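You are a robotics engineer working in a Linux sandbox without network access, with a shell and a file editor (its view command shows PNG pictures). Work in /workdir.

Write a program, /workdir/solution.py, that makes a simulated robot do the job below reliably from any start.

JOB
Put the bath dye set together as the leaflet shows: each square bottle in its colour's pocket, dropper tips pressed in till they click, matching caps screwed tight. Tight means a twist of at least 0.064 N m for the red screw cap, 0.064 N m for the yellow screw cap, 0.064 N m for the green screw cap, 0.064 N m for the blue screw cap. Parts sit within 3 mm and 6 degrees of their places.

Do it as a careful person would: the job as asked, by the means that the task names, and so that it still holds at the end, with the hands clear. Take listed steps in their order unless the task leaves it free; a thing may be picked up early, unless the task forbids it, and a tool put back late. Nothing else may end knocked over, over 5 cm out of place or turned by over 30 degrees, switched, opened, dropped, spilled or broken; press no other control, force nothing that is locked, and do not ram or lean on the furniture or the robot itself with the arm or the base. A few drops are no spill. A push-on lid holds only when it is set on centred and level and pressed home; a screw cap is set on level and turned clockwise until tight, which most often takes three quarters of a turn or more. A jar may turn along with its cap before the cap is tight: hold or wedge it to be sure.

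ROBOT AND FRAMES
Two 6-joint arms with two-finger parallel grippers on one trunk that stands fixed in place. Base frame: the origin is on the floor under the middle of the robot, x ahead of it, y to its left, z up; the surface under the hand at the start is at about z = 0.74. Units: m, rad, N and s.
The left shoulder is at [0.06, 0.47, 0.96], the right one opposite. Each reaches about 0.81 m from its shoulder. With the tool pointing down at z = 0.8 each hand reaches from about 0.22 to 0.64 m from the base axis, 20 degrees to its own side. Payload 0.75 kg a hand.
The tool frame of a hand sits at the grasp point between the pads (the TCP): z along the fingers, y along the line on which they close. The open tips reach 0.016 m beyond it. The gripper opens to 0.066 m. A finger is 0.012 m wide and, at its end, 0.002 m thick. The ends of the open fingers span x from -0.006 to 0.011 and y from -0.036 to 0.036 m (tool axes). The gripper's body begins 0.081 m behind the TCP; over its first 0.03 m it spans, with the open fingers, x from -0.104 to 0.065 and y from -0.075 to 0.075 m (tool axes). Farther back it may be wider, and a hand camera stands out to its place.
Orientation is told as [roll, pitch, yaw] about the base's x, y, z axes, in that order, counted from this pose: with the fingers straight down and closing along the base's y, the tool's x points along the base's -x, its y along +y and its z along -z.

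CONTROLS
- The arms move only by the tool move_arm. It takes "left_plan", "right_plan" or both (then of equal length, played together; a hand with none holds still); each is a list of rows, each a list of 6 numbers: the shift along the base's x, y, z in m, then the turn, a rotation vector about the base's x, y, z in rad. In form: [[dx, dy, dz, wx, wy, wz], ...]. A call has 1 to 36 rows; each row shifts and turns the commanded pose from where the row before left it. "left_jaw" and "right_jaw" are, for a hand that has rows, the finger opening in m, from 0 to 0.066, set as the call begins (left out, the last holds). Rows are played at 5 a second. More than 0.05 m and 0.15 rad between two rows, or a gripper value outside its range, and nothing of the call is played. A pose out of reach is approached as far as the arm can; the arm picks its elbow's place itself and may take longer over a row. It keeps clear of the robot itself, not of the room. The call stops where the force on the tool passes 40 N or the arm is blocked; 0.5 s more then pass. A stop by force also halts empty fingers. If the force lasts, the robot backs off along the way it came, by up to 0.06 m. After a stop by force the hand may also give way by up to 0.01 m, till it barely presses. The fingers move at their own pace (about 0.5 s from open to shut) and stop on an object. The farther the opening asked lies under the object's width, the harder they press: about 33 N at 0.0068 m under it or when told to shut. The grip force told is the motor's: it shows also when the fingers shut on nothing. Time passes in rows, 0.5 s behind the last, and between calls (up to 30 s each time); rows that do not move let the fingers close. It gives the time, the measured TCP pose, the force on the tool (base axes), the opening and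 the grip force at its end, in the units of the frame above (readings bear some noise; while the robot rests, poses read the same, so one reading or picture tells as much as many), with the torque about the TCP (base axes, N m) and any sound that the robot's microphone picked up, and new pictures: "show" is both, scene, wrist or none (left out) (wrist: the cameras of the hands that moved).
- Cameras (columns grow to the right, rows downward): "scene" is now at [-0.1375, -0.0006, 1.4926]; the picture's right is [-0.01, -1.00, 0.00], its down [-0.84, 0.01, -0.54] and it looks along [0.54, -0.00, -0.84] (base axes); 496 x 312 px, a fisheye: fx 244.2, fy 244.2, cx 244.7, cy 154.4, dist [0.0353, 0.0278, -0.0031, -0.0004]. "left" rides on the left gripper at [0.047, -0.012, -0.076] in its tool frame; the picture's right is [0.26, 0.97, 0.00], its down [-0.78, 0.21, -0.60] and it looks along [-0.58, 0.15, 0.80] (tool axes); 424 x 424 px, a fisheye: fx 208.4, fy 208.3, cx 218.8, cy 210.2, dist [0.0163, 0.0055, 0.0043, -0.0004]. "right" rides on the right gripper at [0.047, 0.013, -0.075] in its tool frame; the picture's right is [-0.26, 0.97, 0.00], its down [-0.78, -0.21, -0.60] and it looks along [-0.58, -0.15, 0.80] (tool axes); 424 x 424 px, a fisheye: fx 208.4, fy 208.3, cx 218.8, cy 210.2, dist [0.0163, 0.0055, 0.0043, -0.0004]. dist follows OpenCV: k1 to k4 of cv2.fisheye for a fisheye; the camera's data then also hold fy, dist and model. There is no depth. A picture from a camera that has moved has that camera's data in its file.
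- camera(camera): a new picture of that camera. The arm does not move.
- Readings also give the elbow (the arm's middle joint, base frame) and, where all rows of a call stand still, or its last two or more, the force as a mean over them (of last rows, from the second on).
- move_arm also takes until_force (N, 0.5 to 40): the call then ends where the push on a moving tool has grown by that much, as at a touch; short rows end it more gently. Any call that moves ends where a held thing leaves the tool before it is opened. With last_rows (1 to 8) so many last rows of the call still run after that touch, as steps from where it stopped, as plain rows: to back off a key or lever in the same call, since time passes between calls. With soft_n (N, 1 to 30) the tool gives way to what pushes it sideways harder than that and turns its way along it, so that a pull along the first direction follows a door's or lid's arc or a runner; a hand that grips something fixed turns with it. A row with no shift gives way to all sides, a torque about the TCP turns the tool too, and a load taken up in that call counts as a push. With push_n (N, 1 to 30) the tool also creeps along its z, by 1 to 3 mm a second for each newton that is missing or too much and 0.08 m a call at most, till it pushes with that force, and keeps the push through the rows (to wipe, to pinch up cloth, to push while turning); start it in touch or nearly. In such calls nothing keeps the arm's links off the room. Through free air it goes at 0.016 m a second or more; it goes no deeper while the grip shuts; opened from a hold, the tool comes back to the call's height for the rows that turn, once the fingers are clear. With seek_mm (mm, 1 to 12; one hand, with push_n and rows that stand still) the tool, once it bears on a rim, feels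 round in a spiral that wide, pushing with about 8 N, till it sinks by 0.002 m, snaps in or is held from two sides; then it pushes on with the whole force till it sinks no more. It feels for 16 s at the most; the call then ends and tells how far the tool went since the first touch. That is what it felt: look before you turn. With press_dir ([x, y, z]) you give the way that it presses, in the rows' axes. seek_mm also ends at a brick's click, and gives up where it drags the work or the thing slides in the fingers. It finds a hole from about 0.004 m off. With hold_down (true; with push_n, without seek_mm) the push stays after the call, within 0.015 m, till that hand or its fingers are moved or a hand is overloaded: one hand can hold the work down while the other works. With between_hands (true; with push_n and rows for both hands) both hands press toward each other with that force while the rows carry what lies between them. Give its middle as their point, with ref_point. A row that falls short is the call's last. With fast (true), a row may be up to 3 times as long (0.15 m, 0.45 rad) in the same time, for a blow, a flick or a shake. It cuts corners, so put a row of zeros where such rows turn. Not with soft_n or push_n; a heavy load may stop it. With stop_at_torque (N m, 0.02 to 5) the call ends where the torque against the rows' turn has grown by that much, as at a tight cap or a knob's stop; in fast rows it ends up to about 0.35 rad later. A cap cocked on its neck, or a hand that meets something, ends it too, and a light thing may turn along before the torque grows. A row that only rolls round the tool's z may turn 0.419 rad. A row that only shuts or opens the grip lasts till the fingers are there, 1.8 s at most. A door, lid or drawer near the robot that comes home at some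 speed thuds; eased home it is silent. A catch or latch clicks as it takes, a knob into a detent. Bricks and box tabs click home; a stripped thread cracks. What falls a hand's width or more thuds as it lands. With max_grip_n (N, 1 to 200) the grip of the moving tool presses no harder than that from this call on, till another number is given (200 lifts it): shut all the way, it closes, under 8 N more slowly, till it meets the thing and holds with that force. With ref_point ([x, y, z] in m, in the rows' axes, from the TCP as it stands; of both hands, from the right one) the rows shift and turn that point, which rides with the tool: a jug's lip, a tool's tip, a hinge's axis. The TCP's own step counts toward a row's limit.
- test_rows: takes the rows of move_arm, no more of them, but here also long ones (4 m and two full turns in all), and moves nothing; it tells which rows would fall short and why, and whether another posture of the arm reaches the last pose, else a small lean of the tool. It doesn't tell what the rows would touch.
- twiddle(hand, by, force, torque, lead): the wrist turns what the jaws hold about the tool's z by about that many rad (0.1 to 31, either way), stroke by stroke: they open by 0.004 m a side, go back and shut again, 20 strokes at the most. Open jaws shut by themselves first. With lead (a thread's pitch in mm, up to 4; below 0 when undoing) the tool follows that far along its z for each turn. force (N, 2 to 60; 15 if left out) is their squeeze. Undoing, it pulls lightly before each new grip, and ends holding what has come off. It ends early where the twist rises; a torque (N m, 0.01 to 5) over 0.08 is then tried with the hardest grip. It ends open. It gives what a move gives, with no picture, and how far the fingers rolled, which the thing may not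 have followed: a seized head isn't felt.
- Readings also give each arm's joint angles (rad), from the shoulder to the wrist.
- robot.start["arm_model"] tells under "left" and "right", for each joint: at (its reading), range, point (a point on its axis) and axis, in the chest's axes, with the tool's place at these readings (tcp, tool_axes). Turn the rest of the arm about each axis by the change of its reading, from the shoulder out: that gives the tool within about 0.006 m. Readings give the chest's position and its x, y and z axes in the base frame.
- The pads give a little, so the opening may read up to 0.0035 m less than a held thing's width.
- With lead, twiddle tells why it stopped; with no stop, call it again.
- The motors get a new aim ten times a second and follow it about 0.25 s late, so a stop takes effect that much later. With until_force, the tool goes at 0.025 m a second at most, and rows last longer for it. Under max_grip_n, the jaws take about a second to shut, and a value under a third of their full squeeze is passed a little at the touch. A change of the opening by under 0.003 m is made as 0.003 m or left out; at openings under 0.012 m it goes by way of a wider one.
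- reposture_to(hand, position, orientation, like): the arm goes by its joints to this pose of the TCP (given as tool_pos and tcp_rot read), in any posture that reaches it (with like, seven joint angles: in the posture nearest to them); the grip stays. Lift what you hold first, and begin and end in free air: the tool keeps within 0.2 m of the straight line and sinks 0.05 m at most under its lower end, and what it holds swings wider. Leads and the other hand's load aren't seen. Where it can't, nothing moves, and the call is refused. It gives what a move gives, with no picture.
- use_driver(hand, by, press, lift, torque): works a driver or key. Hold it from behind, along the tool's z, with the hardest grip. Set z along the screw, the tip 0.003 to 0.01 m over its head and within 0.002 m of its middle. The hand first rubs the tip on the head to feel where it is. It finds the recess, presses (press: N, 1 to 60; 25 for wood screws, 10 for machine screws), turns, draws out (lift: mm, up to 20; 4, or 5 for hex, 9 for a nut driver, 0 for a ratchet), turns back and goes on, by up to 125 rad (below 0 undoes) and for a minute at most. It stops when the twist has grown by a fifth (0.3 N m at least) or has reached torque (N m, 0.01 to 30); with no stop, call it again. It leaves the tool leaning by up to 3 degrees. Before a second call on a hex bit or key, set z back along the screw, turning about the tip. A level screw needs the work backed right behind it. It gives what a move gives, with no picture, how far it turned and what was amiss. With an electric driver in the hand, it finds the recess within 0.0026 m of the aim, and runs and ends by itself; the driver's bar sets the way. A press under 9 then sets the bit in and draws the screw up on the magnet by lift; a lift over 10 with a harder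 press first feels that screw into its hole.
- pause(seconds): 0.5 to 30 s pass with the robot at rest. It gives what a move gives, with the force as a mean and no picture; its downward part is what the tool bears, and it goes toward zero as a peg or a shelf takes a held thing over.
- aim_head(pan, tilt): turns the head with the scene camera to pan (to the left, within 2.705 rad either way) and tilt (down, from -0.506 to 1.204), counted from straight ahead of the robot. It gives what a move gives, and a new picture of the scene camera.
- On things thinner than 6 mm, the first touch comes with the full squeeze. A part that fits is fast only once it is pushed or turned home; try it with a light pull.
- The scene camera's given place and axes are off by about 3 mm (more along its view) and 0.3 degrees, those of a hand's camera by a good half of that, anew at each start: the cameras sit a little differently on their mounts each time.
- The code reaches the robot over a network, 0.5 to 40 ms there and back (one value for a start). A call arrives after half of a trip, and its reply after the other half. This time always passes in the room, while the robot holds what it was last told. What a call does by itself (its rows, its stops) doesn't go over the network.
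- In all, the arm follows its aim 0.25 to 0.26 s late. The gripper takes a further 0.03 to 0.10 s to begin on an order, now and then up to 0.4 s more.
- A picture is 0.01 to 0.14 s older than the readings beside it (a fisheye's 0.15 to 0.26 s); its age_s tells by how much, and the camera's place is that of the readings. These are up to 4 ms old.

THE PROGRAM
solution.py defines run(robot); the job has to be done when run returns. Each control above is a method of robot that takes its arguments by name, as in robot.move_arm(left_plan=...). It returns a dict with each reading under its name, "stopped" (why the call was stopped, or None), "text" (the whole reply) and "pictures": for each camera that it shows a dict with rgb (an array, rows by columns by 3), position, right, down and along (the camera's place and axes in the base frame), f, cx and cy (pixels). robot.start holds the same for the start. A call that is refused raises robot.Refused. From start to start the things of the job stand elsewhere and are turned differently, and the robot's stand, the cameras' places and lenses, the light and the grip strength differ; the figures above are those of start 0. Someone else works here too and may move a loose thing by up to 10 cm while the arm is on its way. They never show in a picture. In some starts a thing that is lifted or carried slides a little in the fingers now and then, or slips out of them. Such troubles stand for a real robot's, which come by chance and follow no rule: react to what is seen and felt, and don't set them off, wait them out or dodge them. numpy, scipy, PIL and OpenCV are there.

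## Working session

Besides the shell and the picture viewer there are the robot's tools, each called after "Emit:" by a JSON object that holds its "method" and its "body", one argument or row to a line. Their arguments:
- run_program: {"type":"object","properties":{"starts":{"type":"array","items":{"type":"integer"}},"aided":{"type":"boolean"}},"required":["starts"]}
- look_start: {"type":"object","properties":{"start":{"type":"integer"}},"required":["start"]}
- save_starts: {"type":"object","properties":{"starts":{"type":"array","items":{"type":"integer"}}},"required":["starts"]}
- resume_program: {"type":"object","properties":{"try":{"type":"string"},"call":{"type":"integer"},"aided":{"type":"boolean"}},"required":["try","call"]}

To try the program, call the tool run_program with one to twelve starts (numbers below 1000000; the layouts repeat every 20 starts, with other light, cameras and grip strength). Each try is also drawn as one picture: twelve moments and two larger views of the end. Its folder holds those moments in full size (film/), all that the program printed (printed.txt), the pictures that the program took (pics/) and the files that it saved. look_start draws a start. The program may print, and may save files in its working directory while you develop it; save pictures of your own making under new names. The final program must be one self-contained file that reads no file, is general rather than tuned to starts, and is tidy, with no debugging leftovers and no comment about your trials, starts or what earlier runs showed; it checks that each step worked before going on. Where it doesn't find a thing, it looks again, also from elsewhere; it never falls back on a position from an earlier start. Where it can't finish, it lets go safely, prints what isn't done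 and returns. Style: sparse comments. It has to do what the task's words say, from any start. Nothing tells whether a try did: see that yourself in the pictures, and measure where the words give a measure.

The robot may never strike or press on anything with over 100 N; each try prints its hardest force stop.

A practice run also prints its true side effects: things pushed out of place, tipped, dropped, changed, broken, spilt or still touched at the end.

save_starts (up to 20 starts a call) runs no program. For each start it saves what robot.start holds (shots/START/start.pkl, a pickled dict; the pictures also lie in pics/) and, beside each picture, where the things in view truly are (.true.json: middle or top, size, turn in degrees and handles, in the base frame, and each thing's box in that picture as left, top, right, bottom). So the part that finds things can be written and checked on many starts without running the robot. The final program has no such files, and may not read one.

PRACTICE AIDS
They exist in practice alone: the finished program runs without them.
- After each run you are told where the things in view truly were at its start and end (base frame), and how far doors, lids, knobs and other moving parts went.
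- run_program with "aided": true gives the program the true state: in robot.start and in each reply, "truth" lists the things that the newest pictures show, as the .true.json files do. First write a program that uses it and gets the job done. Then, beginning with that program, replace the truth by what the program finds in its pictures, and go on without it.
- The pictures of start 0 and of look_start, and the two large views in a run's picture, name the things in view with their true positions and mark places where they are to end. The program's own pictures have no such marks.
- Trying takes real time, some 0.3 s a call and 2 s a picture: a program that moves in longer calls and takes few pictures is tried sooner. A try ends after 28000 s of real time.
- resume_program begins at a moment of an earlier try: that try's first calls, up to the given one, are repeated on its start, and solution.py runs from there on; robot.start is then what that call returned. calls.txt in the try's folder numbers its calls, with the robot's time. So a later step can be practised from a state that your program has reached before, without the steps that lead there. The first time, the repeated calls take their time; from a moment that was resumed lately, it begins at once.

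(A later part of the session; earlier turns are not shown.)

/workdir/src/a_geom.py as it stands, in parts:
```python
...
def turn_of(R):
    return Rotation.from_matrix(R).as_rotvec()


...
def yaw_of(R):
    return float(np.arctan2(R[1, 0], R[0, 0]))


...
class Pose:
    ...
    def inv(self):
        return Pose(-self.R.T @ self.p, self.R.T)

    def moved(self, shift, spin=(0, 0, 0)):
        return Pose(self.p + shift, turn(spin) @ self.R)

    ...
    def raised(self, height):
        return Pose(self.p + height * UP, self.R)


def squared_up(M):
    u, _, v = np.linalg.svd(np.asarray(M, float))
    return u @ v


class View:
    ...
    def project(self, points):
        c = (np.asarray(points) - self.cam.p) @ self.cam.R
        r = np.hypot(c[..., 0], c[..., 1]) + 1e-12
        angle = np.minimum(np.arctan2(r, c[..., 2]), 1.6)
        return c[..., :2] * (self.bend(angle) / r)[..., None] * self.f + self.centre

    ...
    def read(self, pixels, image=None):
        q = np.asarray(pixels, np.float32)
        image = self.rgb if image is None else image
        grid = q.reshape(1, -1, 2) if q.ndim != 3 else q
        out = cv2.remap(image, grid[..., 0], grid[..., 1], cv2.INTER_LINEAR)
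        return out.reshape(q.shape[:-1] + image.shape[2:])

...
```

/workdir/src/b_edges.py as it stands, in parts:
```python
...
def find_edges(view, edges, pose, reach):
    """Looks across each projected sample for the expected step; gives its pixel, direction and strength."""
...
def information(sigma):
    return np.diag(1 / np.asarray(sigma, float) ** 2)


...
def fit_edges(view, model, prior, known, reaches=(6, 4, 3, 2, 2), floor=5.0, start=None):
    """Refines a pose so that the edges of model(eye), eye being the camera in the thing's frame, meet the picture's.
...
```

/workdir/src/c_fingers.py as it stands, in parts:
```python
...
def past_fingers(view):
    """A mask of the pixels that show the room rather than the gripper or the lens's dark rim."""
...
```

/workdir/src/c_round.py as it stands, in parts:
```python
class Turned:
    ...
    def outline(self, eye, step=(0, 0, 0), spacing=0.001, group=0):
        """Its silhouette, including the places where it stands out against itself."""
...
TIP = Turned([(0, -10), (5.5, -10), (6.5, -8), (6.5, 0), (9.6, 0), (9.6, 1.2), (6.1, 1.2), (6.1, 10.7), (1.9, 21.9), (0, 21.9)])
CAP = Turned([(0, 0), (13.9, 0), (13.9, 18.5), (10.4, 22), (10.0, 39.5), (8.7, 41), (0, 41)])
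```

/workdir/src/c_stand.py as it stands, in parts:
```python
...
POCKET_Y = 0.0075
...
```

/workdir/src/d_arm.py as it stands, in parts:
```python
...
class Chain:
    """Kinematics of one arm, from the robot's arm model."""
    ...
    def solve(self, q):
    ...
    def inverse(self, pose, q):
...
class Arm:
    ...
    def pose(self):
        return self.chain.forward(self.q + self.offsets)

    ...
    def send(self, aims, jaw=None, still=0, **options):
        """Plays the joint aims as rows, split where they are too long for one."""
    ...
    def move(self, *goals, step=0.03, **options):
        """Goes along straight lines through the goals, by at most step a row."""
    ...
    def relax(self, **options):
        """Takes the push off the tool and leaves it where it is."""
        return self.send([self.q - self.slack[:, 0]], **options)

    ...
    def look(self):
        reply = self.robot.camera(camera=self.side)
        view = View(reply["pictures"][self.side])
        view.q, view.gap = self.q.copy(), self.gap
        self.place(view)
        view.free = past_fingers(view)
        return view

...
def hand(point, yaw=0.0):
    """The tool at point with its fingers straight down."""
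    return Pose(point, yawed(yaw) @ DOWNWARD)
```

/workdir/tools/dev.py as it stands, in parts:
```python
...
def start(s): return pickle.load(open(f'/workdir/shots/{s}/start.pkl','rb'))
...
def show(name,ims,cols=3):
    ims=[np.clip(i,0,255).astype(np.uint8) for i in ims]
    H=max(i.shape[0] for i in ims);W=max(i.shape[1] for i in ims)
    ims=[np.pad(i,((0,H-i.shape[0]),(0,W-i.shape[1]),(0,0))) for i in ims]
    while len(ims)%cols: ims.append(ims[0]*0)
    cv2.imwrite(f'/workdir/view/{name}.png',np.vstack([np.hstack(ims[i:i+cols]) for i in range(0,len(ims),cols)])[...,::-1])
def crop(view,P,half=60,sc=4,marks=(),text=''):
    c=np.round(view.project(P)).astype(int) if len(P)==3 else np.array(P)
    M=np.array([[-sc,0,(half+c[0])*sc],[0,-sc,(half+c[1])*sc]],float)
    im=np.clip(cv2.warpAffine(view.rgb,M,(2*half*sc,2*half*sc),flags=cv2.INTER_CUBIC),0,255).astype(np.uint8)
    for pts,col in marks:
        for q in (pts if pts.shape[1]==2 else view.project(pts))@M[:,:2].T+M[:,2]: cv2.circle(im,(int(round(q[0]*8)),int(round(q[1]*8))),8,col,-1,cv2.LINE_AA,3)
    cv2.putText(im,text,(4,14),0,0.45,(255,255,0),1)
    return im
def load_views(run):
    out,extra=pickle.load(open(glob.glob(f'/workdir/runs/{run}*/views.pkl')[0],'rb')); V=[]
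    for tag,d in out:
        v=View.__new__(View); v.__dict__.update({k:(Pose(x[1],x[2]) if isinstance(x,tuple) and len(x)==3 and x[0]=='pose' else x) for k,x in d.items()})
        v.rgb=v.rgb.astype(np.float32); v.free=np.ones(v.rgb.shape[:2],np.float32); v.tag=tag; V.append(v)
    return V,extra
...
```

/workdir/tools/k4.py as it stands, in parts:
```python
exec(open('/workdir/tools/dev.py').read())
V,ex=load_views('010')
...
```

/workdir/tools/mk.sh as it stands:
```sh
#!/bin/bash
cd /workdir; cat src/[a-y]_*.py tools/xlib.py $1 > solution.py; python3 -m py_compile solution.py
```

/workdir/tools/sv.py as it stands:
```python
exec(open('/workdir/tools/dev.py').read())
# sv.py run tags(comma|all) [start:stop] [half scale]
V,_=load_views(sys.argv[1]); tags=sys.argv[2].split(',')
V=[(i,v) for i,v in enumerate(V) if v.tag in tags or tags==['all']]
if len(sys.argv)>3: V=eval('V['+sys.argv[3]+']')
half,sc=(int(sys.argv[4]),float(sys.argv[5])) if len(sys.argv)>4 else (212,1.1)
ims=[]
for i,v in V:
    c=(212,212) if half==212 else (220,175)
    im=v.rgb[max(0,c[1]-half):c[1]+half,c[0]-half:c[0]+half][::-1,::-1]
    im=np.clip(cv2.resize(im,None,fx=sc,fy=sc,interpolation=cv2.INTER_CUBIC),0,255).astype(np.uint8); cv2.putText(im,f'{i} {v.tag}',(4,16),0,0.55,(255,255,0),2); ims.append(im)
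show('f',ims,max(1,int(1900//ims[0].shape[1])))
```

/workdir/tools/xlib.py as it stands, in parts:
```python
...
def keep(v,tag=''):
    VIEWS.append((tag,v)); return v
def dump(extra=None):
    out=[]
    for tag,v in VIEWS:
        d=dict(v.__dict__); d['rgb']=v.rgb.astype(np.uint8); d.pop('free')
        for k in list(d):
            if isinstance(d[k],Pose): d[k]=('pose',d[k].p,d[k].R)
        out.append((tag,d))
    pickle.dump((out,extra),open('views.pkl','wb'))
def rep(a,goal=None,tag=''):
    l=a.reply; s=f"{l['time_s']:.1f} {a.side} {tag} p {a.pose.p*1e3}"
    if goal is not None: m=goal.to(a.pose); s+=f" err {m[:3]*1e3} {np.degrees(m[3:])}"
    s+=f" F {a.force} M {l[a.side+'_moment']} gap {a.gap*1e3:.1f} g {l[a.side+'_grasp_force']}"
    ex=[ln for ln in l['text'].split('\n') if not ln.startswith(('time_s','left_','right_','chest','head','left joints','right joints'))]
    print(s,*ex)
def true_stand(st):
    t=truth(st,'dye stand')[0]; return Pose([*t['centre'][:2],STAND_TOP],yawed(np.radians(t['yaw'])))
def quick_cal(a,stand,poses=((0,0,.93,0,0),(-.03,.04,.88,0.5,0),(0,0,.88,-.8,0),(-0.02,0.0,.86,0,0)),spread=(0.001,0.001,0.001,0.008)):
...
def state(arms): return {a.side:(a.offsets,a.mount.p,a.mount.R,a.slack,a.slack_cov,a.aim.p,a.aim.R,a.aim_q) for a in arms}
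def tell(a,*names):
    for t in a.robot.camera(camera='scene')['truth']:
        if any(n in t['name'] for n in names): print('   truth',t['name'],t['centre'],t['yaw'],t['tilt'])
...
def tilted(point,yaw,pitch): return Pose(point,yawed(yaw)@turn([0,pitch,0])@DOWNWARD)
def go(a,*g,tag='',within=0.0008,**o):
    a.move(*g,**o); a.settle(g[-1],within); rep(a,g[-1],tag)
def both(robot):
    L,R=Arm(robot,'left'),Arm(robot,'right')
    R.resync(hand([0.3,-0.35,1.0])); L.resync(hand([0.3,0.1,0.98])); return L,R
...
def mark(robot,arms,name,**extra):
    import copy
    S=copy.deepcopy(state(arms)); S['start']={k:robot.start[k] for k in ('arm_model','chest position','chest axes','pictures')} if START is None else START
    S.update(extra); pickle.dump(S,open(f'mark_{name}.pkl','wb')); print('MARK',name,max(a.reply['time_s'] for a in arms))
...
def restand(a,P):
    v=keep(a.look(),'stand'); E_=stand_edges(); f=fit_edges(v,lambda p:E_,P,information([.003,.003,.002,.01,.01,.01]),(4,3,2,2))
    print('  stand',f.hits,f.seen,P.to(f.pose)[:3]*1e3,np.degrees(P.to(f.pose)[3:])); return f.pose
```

Emit:
{"method": "resume_program", "body": {
  "try": "015_start7",
  "call": 266,
  "aided": true
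}}

```text
start 7: the program ran to its end; ended at 386 s after 23 calls; force stops 0; side effects: stock yellow cap is still touched; picture: runs/016_start7/film.png
truly, at the start (base frame, m): dye stand middle [0.331, -0.03, 0.757], turned -94.0 degrees; red stock bottle middle [0.222, 0.261, 0.782], turned -85.0 degrees; yellow stock bottle middle [0.217, 0.393, 0.782], turned -93.0 degrees; green stock bottle middle [0.225, 0.195, 0.782], turned -84.0 degrees; blue stock bottle middle [0.22, 0.327, 0.782], turned -90.0 degrees; dropper tip middle [0.334, -0.273, 0.764], turned -90.0 degrees; red screw cap middle [0.271, -0.327, 0.764], turned -90.0 degrees; dropper tip middle [0.334, -0.329, 0.764], turned -90.0 degrees; yellow screw cap middle [0.27, -0.447, 0.764], turned -90.0 degrees; dropper tip middle [0.334, -0.385, 0.764], turned -90.0 degrees; green screw cap middle [0.271, -0.267, 0.764], turned -90.0 degrees; dropper tip middle [0.333, -0.441, 0.764], turned -90.0 degrees; blue screw cap middle [0.271, -0.387, 0.764], turned -90.0 degrees; spare cup middle [0.465, -0.06, 0.763], turned -90.0 degrees; spare cup middle [0.48, 0.04, 0.763], turned -90.0 degrees; measuring jug middle [0.465, -0.225, 0.812], turned -90.0 degrees
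truly, at the end (base frame, m): dye stand middle [0.331, -0.03, 0.757], turned -94.0 degrees; red stock bottle middle [0.222, 0.261, 0.782], turned -85.0 degrees; yellow stock bottle middle [0.342, -0.001, 0.789], turned -94.0 degrees; green stock bottle middle [0.225, 0.195, 0.782], turned -84.0 degrees; blue stock bottle middle [0.22, 0.327, 0.782], turned -90.0 degrees; dropper tip middle [0.334, -0.272, 0.764], turned -90.0 degrees; red screw cap middle [0.271, -0.326, 0.764], turned -90.0 degrees; yellow screw cap middle [0.344, -0.003, 0.834], turned -91.0 degrees; green screw cap middle [0.271, -0.266, 0.764], turned -90.0 degrees; blue screw cap middle [0.271, -0.386, 0.764], turned -90.0 degrees; spare cup middle [0.48, 0.04, 0.763], turned -90.0 degrees; dye set leaflet middle [0.399, 0.329, 0.873], turned -89.0 degrees; bottle tray middle [0.221, 0.294, 0.745], turned -88.0 degrees; measuring jug middle [0.465, -0.225, 0.812], turned -90.0 degrees; stir stick middle [0.54, 0.16, 0.741], turned 70.0 degrees; cap tray middle [0.299, -0.356, 0.748], turned -90.0 degrees
0.08, -0.02, 0.24] gap 19.1 g 24.5
361.8 right pause p [339.75   1.99 865.93] F [-0.2 -1.4  4.6] M [-0.04, -0.04, 0.23] gap 19.1 g 23.9
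364.3 right pause p [339.75   1.89 865.93] F [-1.4 -0.5  3.8] M [-0.04, 0.0, 0.2] gap 19.1 g 24.3
365.6 right 0 1.477 p [339.85   2.2  865.84] F [ 2.3  3.6 10.5] M [-0.32, 0.13, 0.21] gap 19.2 g 24.1
367.0 right 1 1.497 p [339.85   2.   865.94] F [-6.  -7.   1.6] M [0.13, 0.0, 0.24] gap 19.2 g 24.2
368.3 right 2 1.508 p [339.95   2.1  865.95] F [-0.6  0.4  6.5] M [-0.27, 0.13, 0.3] gap 19.2 g 24.2
369.7 right 3 1.529 p [339.94   2.41 865.85] F [0.7 3.  9.2] M [-0.29, 0.13, 0.26] gap 19.2 g 24.2
   truth dye stand [0.331, -0.03, 0.757] -94.0 0
   truth yellow stock bottle [0.341, 0.001, 0.788] -97.0 0
   truth yellow screw cap [0.342, 0.001, 0.833] -94.0 1
371.1 right 4 1.552 p [339.74   2.51 865.86] F [-0.7  1.2  6.7] M [-0.14, -0.03, 0.31] gap 19.4 g 24.2
372.5 right 5 1.576 p [339.54   2.51 865.85] F [-0.8  0.2  6.1] M [-0.04, 0.08, 0.23] gap 19.4 g 23.9
373.8 right 6 1.6 p [339.44   2.71 865.66] F [0.4 3.6 8. ] M [-0.25, 0.1, 0.22] gap 19.5 g 24.6
375.2 right 7 1.611 p [339.33   2.82 865.57] F [ 1.9  5.1 10.6] M [-0.28, 0.13, 0.29] gap 19.5 g 24.2
   truth dye stand [0.331, -0.03, 0.757] -94.0 0
   truth yellow stock bottle [0.341, 0.0, 0.788] -97.0 0
   truth yellow screw cap [0.342, 0.001, 0.833] -94.0 0
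376.5 right 8 1.637 p [338.94   2.71 865.65] F [0.1 4.9 8.7] M [-0.39, 0.2, 0.23] gap 19.5 g 24.5
377.9 right 9 1.662 p [338.63   2.91 865.66] F [-2.7 -2.2  3.6] M [-0.01, 0.09, 0.22] gap 19.5 g 24.0
379.2 right 10 1.682 p [338.63   3.01 865.66] F [-0.3  2.6  6.5] M [-0.38, 0.17, 0.22] gap 19.5 g 24.3
380.6 right 11 1.705 p [338.43   3.21 865.66] F [-3.5 -1.4  2.2] M [-0.05, 0.04, 0.15] gap 19.4 g 24.0
   truth dye stand [0.331, -0.03, 0.757] -94.0 0
   truth yellow stock bottle [0.341, 0.0, 0.788] -97.0 0
   truth yellow screw cap [0.341, 0.0, 0.833] -94.0 0
381.9 right 12 1.733 p [338.63   3.22 865.77] F [-2.7 -1.7  3.3] M [0.0, 0.05, 0.1] gap 18.0 g 24.2
383.3 right 13 1.758 p [338.22   4.02 865.77] F [-2.6 -3.   2.9] M [0.1, -0.07, 0.0] gap 15.1 g 23.5
384.6 right 14 1.777 p [338.42   3.92 865.87] F [0.1 2.5 4.9] M [-0.06, 0.1, 0.05] gap 14.9 g 24.5
386.0 right 15 1.796 p [338.52   4.02 865.97] F [-0.7  3.4  5.5] M [-0.09, 0.15, 0.05] gap 14.9 g 24.3
   truth dye stand [0.331, -0.03, 0.757] -94.0 0
   truth yellow stock bottle [0.342, -0.001, 0.789] -94.0 3
   truth yellow screw cap [0.344, -0.003, 0.834] -91.0 3
```

```bash
cd /workdir; cat runs/016_start7/printed.txt | cut -c1-200; cat > tools/e9.py <<'E'
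def run(robot):
    stand=true_stand(robot.start)
    L,R=both(robot); a=L
    try:
        cur=quick_cal(L,stand,((-0.02,0,.93,0,0),(-.03,.04,.88,0.3,0),(-0.02,0,.88,-.6,0),(-0.02,0.0,.86,0,0)))
        yaw=yaw_of(cur.R)+np.pi/2; pitch=-0.45
        def tool(P,h): return tilted(P((0,POCKET_Y,h)),yaw_of(P.R)+np.pi/2,pitch)@Pose((-0.0034,0,-0.016))
        go(a,tool(cur,0.04),jaw=0.045); cur=restand(a,cur); go(a,tool(cur,0.01)); cur=restand(a,cur)
        go(a,tool(cur,-0.016),step=.006,within=0.0015); keep(a.look(),'pre')
        a.send([],jaw=0,still=4); rep(a,tag='closed'); tell(a,'stand')
        a.move(a.pose.raised(0.012),step=.004); rep(a,tag='lift'); keep(a.look(),'lift'); tell(a,'stand')
        new=cur.moved([-0.075,0,0])
        a.move(tool(new,-0.004),step=.01); rep(a,tag='moved'); keep(a.look(),'lift'); tell(a,'stand')
        a.move(tool(new,-0.018),step=.004,learn=False); rep(a,tag='down'); a.relax(); a.send([],jaw=0.045,still=2); a.move(a.pose.raised(0.08)); restand(a,new); tell(a,'stand')
        a.move(a.pose.raised(0.1))
    finally: dump((state([L,R])))
E
tools/mk.sh tools/e9.py
```

```text
359.2 right pause p [339.75   1.99 865.93] F [0.  0.2 3.3] M [-0.08, -0.02, 0.24] gap 19.1 g 24.5
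361.8 right pause p [339.75   1.99 865.93] F [-0.2 -1.4  4.6] M [-0.04, -0.04, 0.23] gap 19.1 g 23.9
364.3 right pause p [339.75   1.89 865.93] F [-1.4 -0.5  3.8] M [-0.04, 0.0, 0.2] gap 19.1 g 24.3
365.6 right 0 1.477 p [339.85   2.2  865.84] F [ 2.3  3.6 10.5] M [-0.32, 0.13, 0.21] gap 19.2 g 24.1
367.0 right 1 1.497 p [339.85   2.   865.94] F [-6.  -7.   1.6] M [0.13, 0.0, 0.24] gap 19.2 g 24.2
368.3 right 2 1.508 p [339.95   2.1  865.95] F [-0.6  0.4  6.5] M [-0.27, 0.13, 0.3] gap 19.2 g 24.2
369.7 right 3 1.529 p [339.94   2.41 865.85] F [0.7 3.  9.2] M [-0.29, 0.13, 0.26] gap 19.2 g 24.2
   truth dye stand [0.331, -0.03, 0.757] -94.0 0
   truth yellow stock bottle [0.341, 0.001, 0.788] -97.0 0
   truth yellow screw cap [0.342, 0.001, 0.833] -94.0 1
371.1 right 4 1.552 p [339.74   2.51 865.86] F [-0.7  1.2  6.7] M [-0.14, -0.03, 0.31] gap 19.4 g 24.2
372.5 right 5 1.576 p [339.54   2.51 865.85] F [-0.8  0.2  6.1] M [-0.04, 0.08, 0.23] gap 19.4 g 23.9
373.8 right 6 1.6 p [339.44   2.71 865.66] F [0.4 3.6 8. ] M [-0.25, 0.1, 0.22] gap 19.5 g 24.6
375.2 right 7 1.611 p [339.33   2.82 865.57] F [ 1.9  5.1 10.6] M [-0.28, 0.13, 0.29] gap 19.5 g 24.2
   truth dye stand [0.331, -0.03, 0.757] -94.0 0
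   truth yellow stock bottle [0.341, 0.0, 0.788] -97.0 0
   truth yellow screw cap [0.342, 0.001, 0.833] -94.0 0
376.5 right 8 1.637 p [338.94   2.71 865.65] F [0.1 4.9 8.7] M [-0.39, 0.2, 0.23] gap 19.5 g 24.5
377.9 right 9 1.662 p [338.63   2.91 865.66] F [-2.7 -2.2  3.6] M [-0.01, 0.09, 0.22] gap 19.5 g 24.0
379.2 right 10 1.682 p [338.63   3.01 865.66] F [-0.3  2.6  6.5] M [-0.38, 0.17, 0.22] gap 19.5 g 24.3
380.6 right 11 1.705 p [338.43   3.21 865.66] F [-3.5 -1.4  2.2] M [-0.05, 0.04, 0.15] gap 19.4 g 24.0
   truth dye stand [0.331, -0.03, 0.757] -94.0 0
   truth yellow stock bottle [0.341, 0.0, 0.788] -97.0 0
   truth yellow screw cap [0.341, 0.0, 0.833] -94.0 0
381.9 right 12 1.733 p [338.63   3.22 865.77] F [-2.7 -1.7  3.3] M [0.0, 0.05, 0.1] gap 18.0 g 24.2
383.3 right 13 1.758 p [338.22   4.02 865.77] F [-2.6 -3.   2.9] M [0.1, -0.07, 0.0] gap 15.1 g 23.5
384.6 right 14 1.777 p [338.42   3.92 865.87] F [0.1 2.5 4.9] M [-0.06, 0.1, 0.05] gap 14.9 g 24.5
386.0 right 15 1.796 p [338.52   4.02 865.97] F [-0.7  3.4  5.5] M [-0.09, 0.15, 0.05] gap 14.9 g 24.3
   truth dye stand [0.331, -0.03, 0.757] -94.0 0
   truth yellow stock bottle [0.342, -0.001, 0.789] -94.0 3
   truth yellow screw cap [0.344, -0.003, 0.834] -91.0 3
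```

Emit:
{"method": "run_program", "body": {
  "starts": [13],
  "aided": true
}}

```text
start 13: the program ran to its end; ended at 35 s after 42 calls; force stops 0; side effects: none; picture: runs/017_start13/film.png
truly, at the start (base frame, m): dye stand middle [0.512, 0.023, 0.757], turned -90.0 degrees; red stock bottle middle [0.445, 0.326, 0.782], turned -83.0 degrees; yellow stock bottle middle [0.436, 0.458, 0.782], turned -91.0 degrees; green stock bottle middle [0.45, 0.26, 0.782], turned -82.0 degrees; blue stock bottle middle [0.441, 0.392, 0.782], turned -88.0 degrees; dropper tip middle [0.518, -0.191, 0.764], turned -93.0 degrees; red screw cap middle [0.453, -0.242, 0.764], turned -93.0 degrees; dropper tip middle [0.516, -0.247, 0.764], turned -93.0 degrees; yellow screw cap middle [0.447, -0.362, 0.764], turned -93.0 degrees; dropper tip middle [0.513, -0.303, 0.764], turned -93.0 degrees; green screw cap middle [0.456, -0.182, 0.764], turned -93.0 degrees; dropper tip middle [0.51, -0.359, 0.764], turned -93.0 degrees; blue screw cap middle [0.45, -0.302, 0.764], turned -93.0 degrees; cap tray middle [0.479, -0.273, 0.748], turned -93.0 degrees; bottle tray middle [0.443, 0.359, 0.745], turned -86.0 degrees; measuring jug middle [0.665, -0.175, 0.812], turned -90.0 degrees
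truly, at the end (base frame, m): dye stand middle [0.435, 0.038, 0.757], turned -83.0 degrees; red stock bottle middle [0.445, 0.326, 0.782], turned -83.0 degrees; yellow stock bottle middle [0.436, 0.458, 0.782], turned -91.0 degrees; green stock bottle middle [0.45, 0.26, 0.782], turned -82.0 degrees; blue stock bottle middle [0.441, 0.392, 0.782], turned -88.0 degrees; dropper tip middle [0.518, -0.191, 0.764], turned -93.0 degrees; red screw cap middle [0.453, -0.242, 0.764], turned -93.0 degrees; dropper tip middle [0.516, -0.247, 0.764], turned -93.0 degrees; yellow screw cap middle [0.447, -0.362, 0.764], turned -93.0 degrees; dropper tip middle [0.513, -0.303, 0.764], turned -93.0 degrees; green screw cap middle [0.456, -0.182, 0.764], turned -93.0 degrees; dropper tip middle [0.51, -0.359, 0.764], turned -93.0 degrees; blue screw cap middle [0.45, -0.302, 0.764], turned -93.0 degrees; spare cup middle [0.665, -0.01, 0.763], turned -90.0 degrees; spare cup middle [0.68, 0.09, 0.763], turned -90.0 degrees; cap tray middle [0.479, -0.273, 0.748], turned -93.0 degrees
mount [ 46.66 -11.27 -73.2 ] 95 112
match 0.33123818039894104
fit 91 360 [-12.31   2.42  -3.85] [-1.22  6.21  5.84] offs [ 0.79 -0.07  0.14 -4.05 -1.61 -4.28] stand [512.14  22.97 774.04] -89.94684003343427 res [1.36]
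fit 102 261 [ 1.43 -4.28  1.01] [-0.51 -2.26 -1.22] offs [ 1.08 -0.75  2.   -4.33 -3.28 -2.78] stand [511.97  22.89 773.48] -89.4713186422031 res [2.21 3.52]
fit 129 410 [ 4.75 -3.29 -0.15] [ 0.99 -9.93  0.16] offs [ 1.3  -0.34  1.31 -4.1  -2.5  -1.59] stand [512.28  22.09 772.6 ] -88.57780659260108 res [5.43 2.85 9.75]
fit 76 264 [-7.71 -0.69  6.55] [-1.32  0.71 -1.32] offs [ 0.65 -0.04  0.85 -3.43 -2.12 -2.98] stand [511.85  22.72 772.72] -89.09748196881034 res [5.51 2.32 9.25 5.49]
17.1 left  p [516.07  22.81 829.29] err [0.62 0.04 0.68] [-0.19 -0.17  0.09] F [ 2.  -3.7  2.2] M [0.09, 0.05, 0.02] gap 45.0 g 0.0
  stand 84 489 [-0.57  0.16  0.73] [ 0.07 -0.23  0.24]
17.9 left  p [515.32  23.32 797.99] err [ 0.48  0.38 -1.37] [ 0.36  0.35 -0.15] F [-6.8  9.3  1.1] M [0.08, 0.11, 0.04] gap 45.0 g 0.1
  stand 24 390 [ 0.18  0.4  -0.58] [ 0.03  0.04 -0.  ]
24.0 left  p [516.89  23.31 775.94] err [ 1.78 -0.06  3.16] [-0.26 -0.42 -0.2 ] F [ 5.7 -0.3  6.9] M [0.07, -0.03, -0.31] gap 44.2 g 0.1
25.6 left closed p [513.75  20.99 775.58] F [-1.1  3.4  5.2] M [-0.29, -0.37, -0.48] gap 26.9 g 32.9
   truth dye stand [0.508, 0.028, 0.757] -89.0 0
26.9 left lift p [508.74  24.19 775.83] F [ 12.4 -13.6  -5.2] M [0.27, 0.17, -0.05] gap 26.6 g 33.2
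   truth dye stand [0.502, 0.03, 0.757] -87.0 0
28.9 left moved p [439.85  31.66 775.91] F [ 9.6 -8.  -7.9] M [-0.02, 0.07, 0.12] gap 26.2 g 33.5
   truth dye stand [0.435, 0.039, 0.757] -83.0 1
30.1 left down p [439.48  30.32 775.38] F [-9.3 16.5  8.7] M [0.16, 0.25, 0.21] gap 26.3 g 32.9
  stand 80 504 [-0.05  1.38 -1.17] [-0.08 -0.02  0.34]
   truth dye stand [0.435, 0.038, 0.757] -83.0 0
```

```bash
cd /workdir; python3 tools/sv.py 017 all "0:8"
```

```text
(no output)
```

View /workdir/view/f.png

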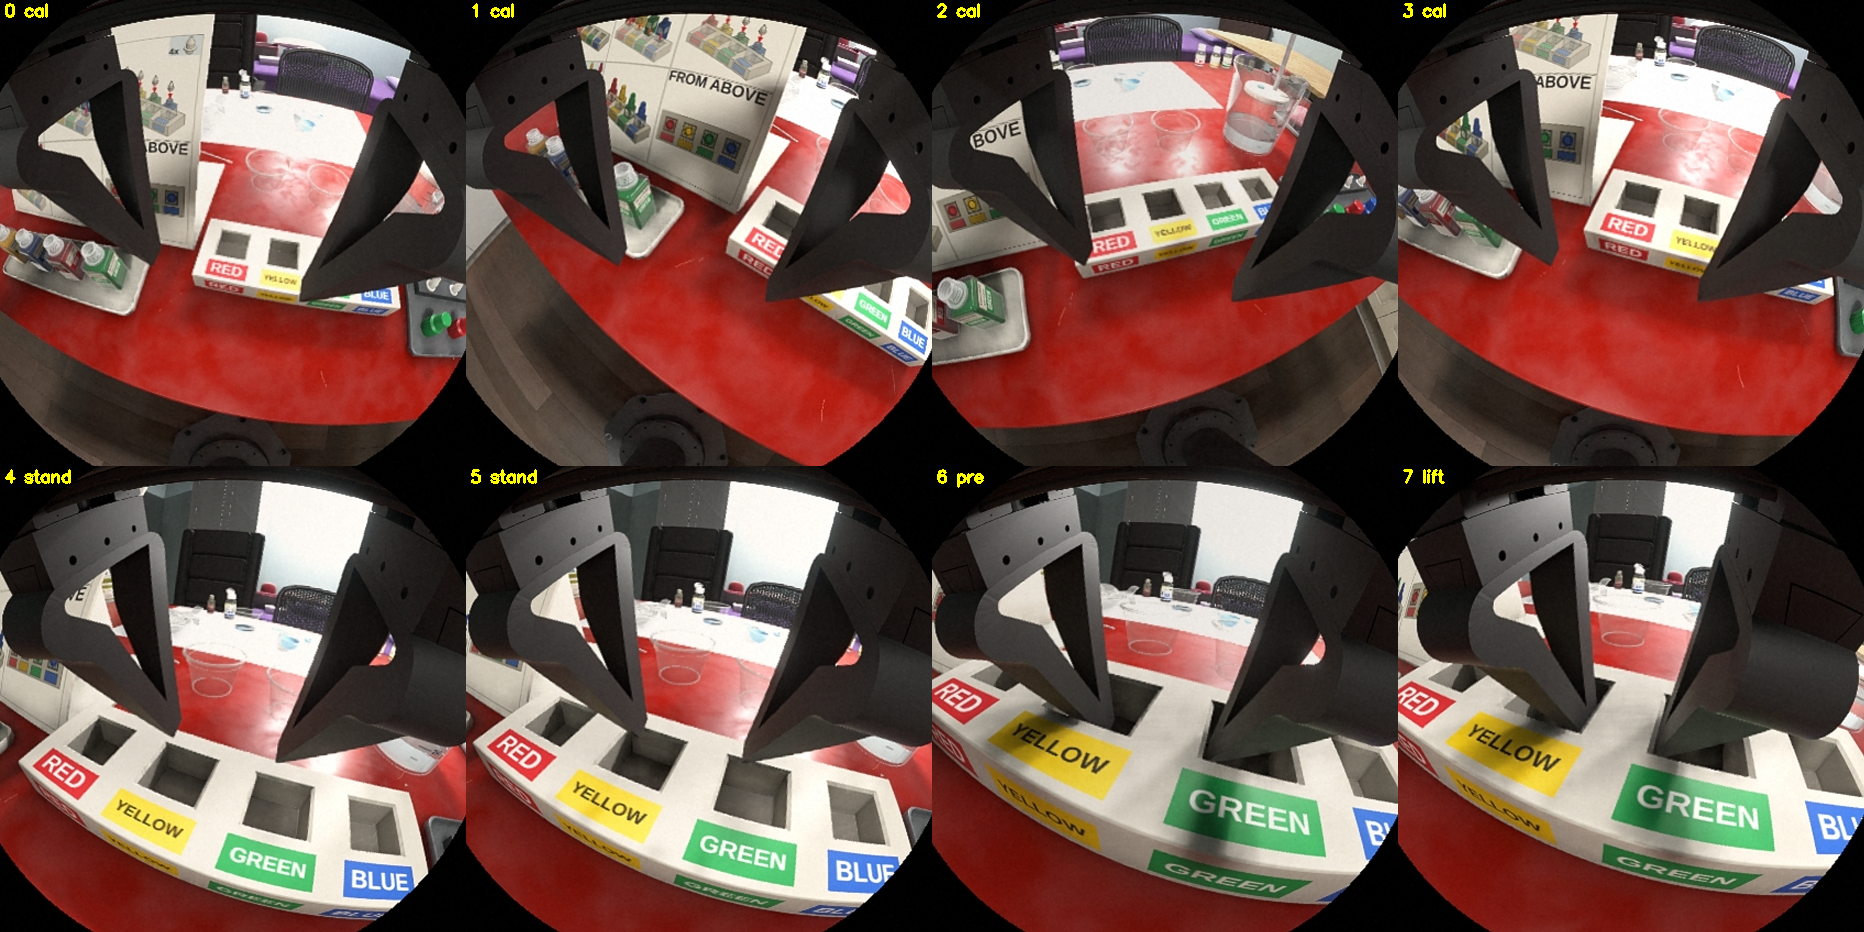

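```bash
cd /workdir; cat > tools/k5.py <<'E'
exec(open('/workdir/tools/dev.py').read())
import re
st=start(7); chest=Pose(st['chest position'],squared_up(np.array(st['chest axes']).T)); ch=Chain(st['arm_model']['right'],chest)
L=open('runs/012_start7/printed.txt').read().split('\n'); D=[];T=[]
for a,b in zip(L,L[1:]):
    if 'down' in a and 'lag' in b:
        g=re.findall(r'\[([^\]]*)\]',a); v=[np.array(x.replace(',',' ').split(),float) for x in g]
        q=ch.inverse(hand(v[0]/1e3),np.array([1,.8,1,0,1.3,1])); _,J=ch.solve(q)
        D.append(np.array(re.findall(r'\[([^\]]*)\]',b)[0].split(),float)/1e3); T.append(-J.T@np.r_[v[3],v[4]]); print(D[-1]*1e3,T[-1])
D=np.array(D);T=np.array(T)
for j in range(6):
    A=np.c_[D[:,j],np.ones(len(D))]; c=np.linalg.lstsq(A,T[:,j],rcond=None)[0]; print(j,c,np.std(T[:,j]-A@c))
print(J)
E
python3 tools/k5.py
```

```text
[-1.36 -5.23  1.6  -1.26 -4.63  1.57] [-0.18  1.12  1.19 -0.11  0.48 -0.01]
[-1.65 -7.89  2.14  3.18 -3.31 -4.46] [0.27 1.19 0.89 0.08 0.17 0.01]
[-2.64 -5.85  6.89  1.49 -7.61 -3.01] [-0.55  6.6   4.17 -0.2   0.5   0.04]
[ -3.88  -1.42   7.84   2.07 -10.19  -4.4 ] [-0.89  7.78  4.69 -0.29  0.42  0.04]
[-3.56  3.45  5.52  0.65 -8.86 -3.62] [-0.78  7.92  4.57 -0.22  0.2   0.06]
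[ -3.26   6.84   8.79   1.55 -11.37  -3.5 ] [-0.03  6.82  2.93  0.02 -0.71  0.01]
[-1.75 12.62  6.4  -2.76 -6.77  1.27] [-0.08 10.06  5.77 -0.    0.26  0.03]
[ -1.81  15.5   10.29  -6.46 -12.2    3.15] [-0.45 10.04  4.66 -0.16 -0.81 -0.  ]
[-1.33 19.55  6.79 -4.17 -8.86  6.08] [-0.22  8.57  2.88 -0.04 -1.63  0.03]
[ -0.88  20.85  13.69  -3.85 -19.23   3.4 ] [-0.77 10.38  4.49 -0.18 -1.16  0.07]
[ -0.52  25.19  15.85  -4.13 -23.52   0.07] [-0.78 12.58  5.29 -0.29 -1.54 -0.  ]
[  4.32  33.61   9.93  -1.36 -19.49   5.12] [ 0.7  15.17  6.44  0.26 -1.79  0.02]
[ -2.92  38.67  10.77   4.15 -25.6    4.5 ] [-0.29 14.08  5.92  0.   -1.74  0.07]
[ -2.2   45.05   8.69   1.81 -26.57   2.14] [-0.39 15.38  5.81 -0.03 -2.52  0.04]
0 [138.46  -0.09] 0.3367568538767393
1 [238.31   5.7 ] 1.723724109064066
2 [288.48   1.89] 1.2463418745498573
3 [ 9.8  -0.08] 0.14581562903451645
4 [111.52   0.79] 0.5280801632778984
5 [0.51 0.03] 0.024769840304907042
[[-0.47 -0.06 -0.14 -0.17 -0.1  -0.  ]
 [ 0.29 -0.1  -0.23  0.1  -0.17 -0.  ]
 [ 0.   -0.55 -0.29  0.    0.    0.  ]
 [ 0.   -0.86 -0.86  0.5  -0.86 -0.  ]
 [ 0.    0.52  0.52  0.83  0.52  0.  ]
 [ 1.    0.    0.   -0.24  0.   -1.  ]]
```

```bash
cd /workdir; for r in 007 009 010 012 014 017; do d=$(ls -d runs/${r}*); echo $d $(wc -l < $d/calls.txt) $(ls $d/pics | grep -c png) $(stat -c %y $d/solution.py $d/film.png $d/printed.txt| cut -c12-19); done; ls -la --time-style=full-iso runs/010_start7/pics | sed -n '4,6p;$p'; ls -la --time-style=full-iso tools/e7.py tools/e9.py
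```

```text
runs/007_start7 116 49 07:11:27 00:00:00 07:15:38
runs/009_start7 223 3 07:27:59 00:00:00 07:28:40
runs/010_start7 109 42 07:38:22 00:00:00 07:41:17
runs/012_start7 163 14 07:49:57 00:00:00 07:51:31
runs/014_start7 231 22 07:55:06 00:00:00 07:59:16
runs/017_start13 42 17 08:13:02 00:00:00 08:14:11
-rw-r--r-- 1 agent agent    274 1970-01-01 00:00:00.000000000 +0000 000_left.json
-rw-r--r-- 1 agent agent 306039 1970-01-01 00:00:00.000000000 +0000 000_left.png
-rw-r--r-- 1 agent agent    276 1970-01-01 00:00:00.000000000 +0000 000_right.json
-rw-r--r-- 1 agent agent 229266 1970-01-01 00:00:00.000000000 +0000 124_right.png
-rw-r--r-- 1 agent agent 2638 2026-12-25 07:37:39.271152287 +0000 tools/e7.py
-rw-r--r-- 1 agent agent 1089 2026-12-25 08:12:22.010677023 +0000 tools/e9.py
```

```bash
cd /workdir; cat > tools/k4.py <<'E'
exec(open('/workdir/tools/dev.py').read())
ims=[]
for run,B,idx,h,sc in (('012',TIP,(0,1,2,3,4,6,11),32,5),('014',CAP,(0,1,2,3,4,6),53,3)):
  V,ex=load_views(run)
  for i in idx:
    v=V[i]; v.free=past_fingers(v); P=v.fit
    e=B.outline(P.inv()(v.cam.p)); found,across,strength,seen=find_edges(v,e,P,2)
    f=fit_edges(v,B.outline,P,information([.005,.005,.005,.01,.01,.01]),(4,3,2,2),floor=3)
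    r=((found-v.project(P(e.point)))*across).sum(1)[strength>3]
    print(i,f.hits,f.seen,(f.pose.p-P.p)*1e3,np.degrees(turn_of(f.pose.R)),np.percentile(r,[10,50,90]))
    ims.append(crop(v,P((0,0,.01 if B is TIP else .02)),h,sc,[(P(e.point),(255,0,255)),(found[strength>3],(0,255,0))],str(i)))
show('f',ims,5)
E
python3 tools/k4.py
```

```text
0 105 113 [-0.2   0.06  0.64] [ 0.06 -0.   -0.  ] [-0.04  0.13  0.62]
1 98 102 [-0.74  0.03 -2.92] [-0.07 -0.11 -0.  ] [-1.45  0.18  1.33]
2 78 101 [ 2.3   0.86 -0.48] [ 0.09 -0.13 -0.  ] [-1.36 -0.01  0.76]
3 86 103 [ 0.08 -0.08 -0.39] [-0.12 -0.    0.  ] [-0.39  0.02  0.4 ]
4 32 34 [-0.18  0.11  0.49] [ 0.22 -0.1   0.12] [-0.34  0.06  0.4 ]
6 29 35 [-0.1  -0.05  0.16] [ 0.31 -0.09 -0.13] [-0.63  0.04  0.32]
11 51 99 [ 0.22 -0.21  6.19] [-0.16  0.08 -0.  ] [-0.69  0.12  1.2 ]
0 123 156 [ 0.04 -0.    0.04] [-0.01 -0.44 -0.  ] [-0.73 -0.01  0.25]
1 107 155 [ 0.52 -0.13 -2.24] [-0.11 -0.32 -0.  ] [-1.28 -0.2   0.28]
2 128 156 [-0.08 -0.01  0.36] [-0.4  -0.36 -0.  ] [-0.13  0.12  0.73]
3 52 155 [ 0.23  0.09 -0.9 ] [-0.05 -0.12 -0.  ] [-0.48  0.08  1.05]
4 79 93 [-0.13  0.01  0.2 ] [-0.59 -0.02  0.11] [-0.28  0.1   0.27]
6 77 91 [-0.14  0.    0.3 ] [ 0.34 -0.21  0.06] [-0.28  0.09  0.58]
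```

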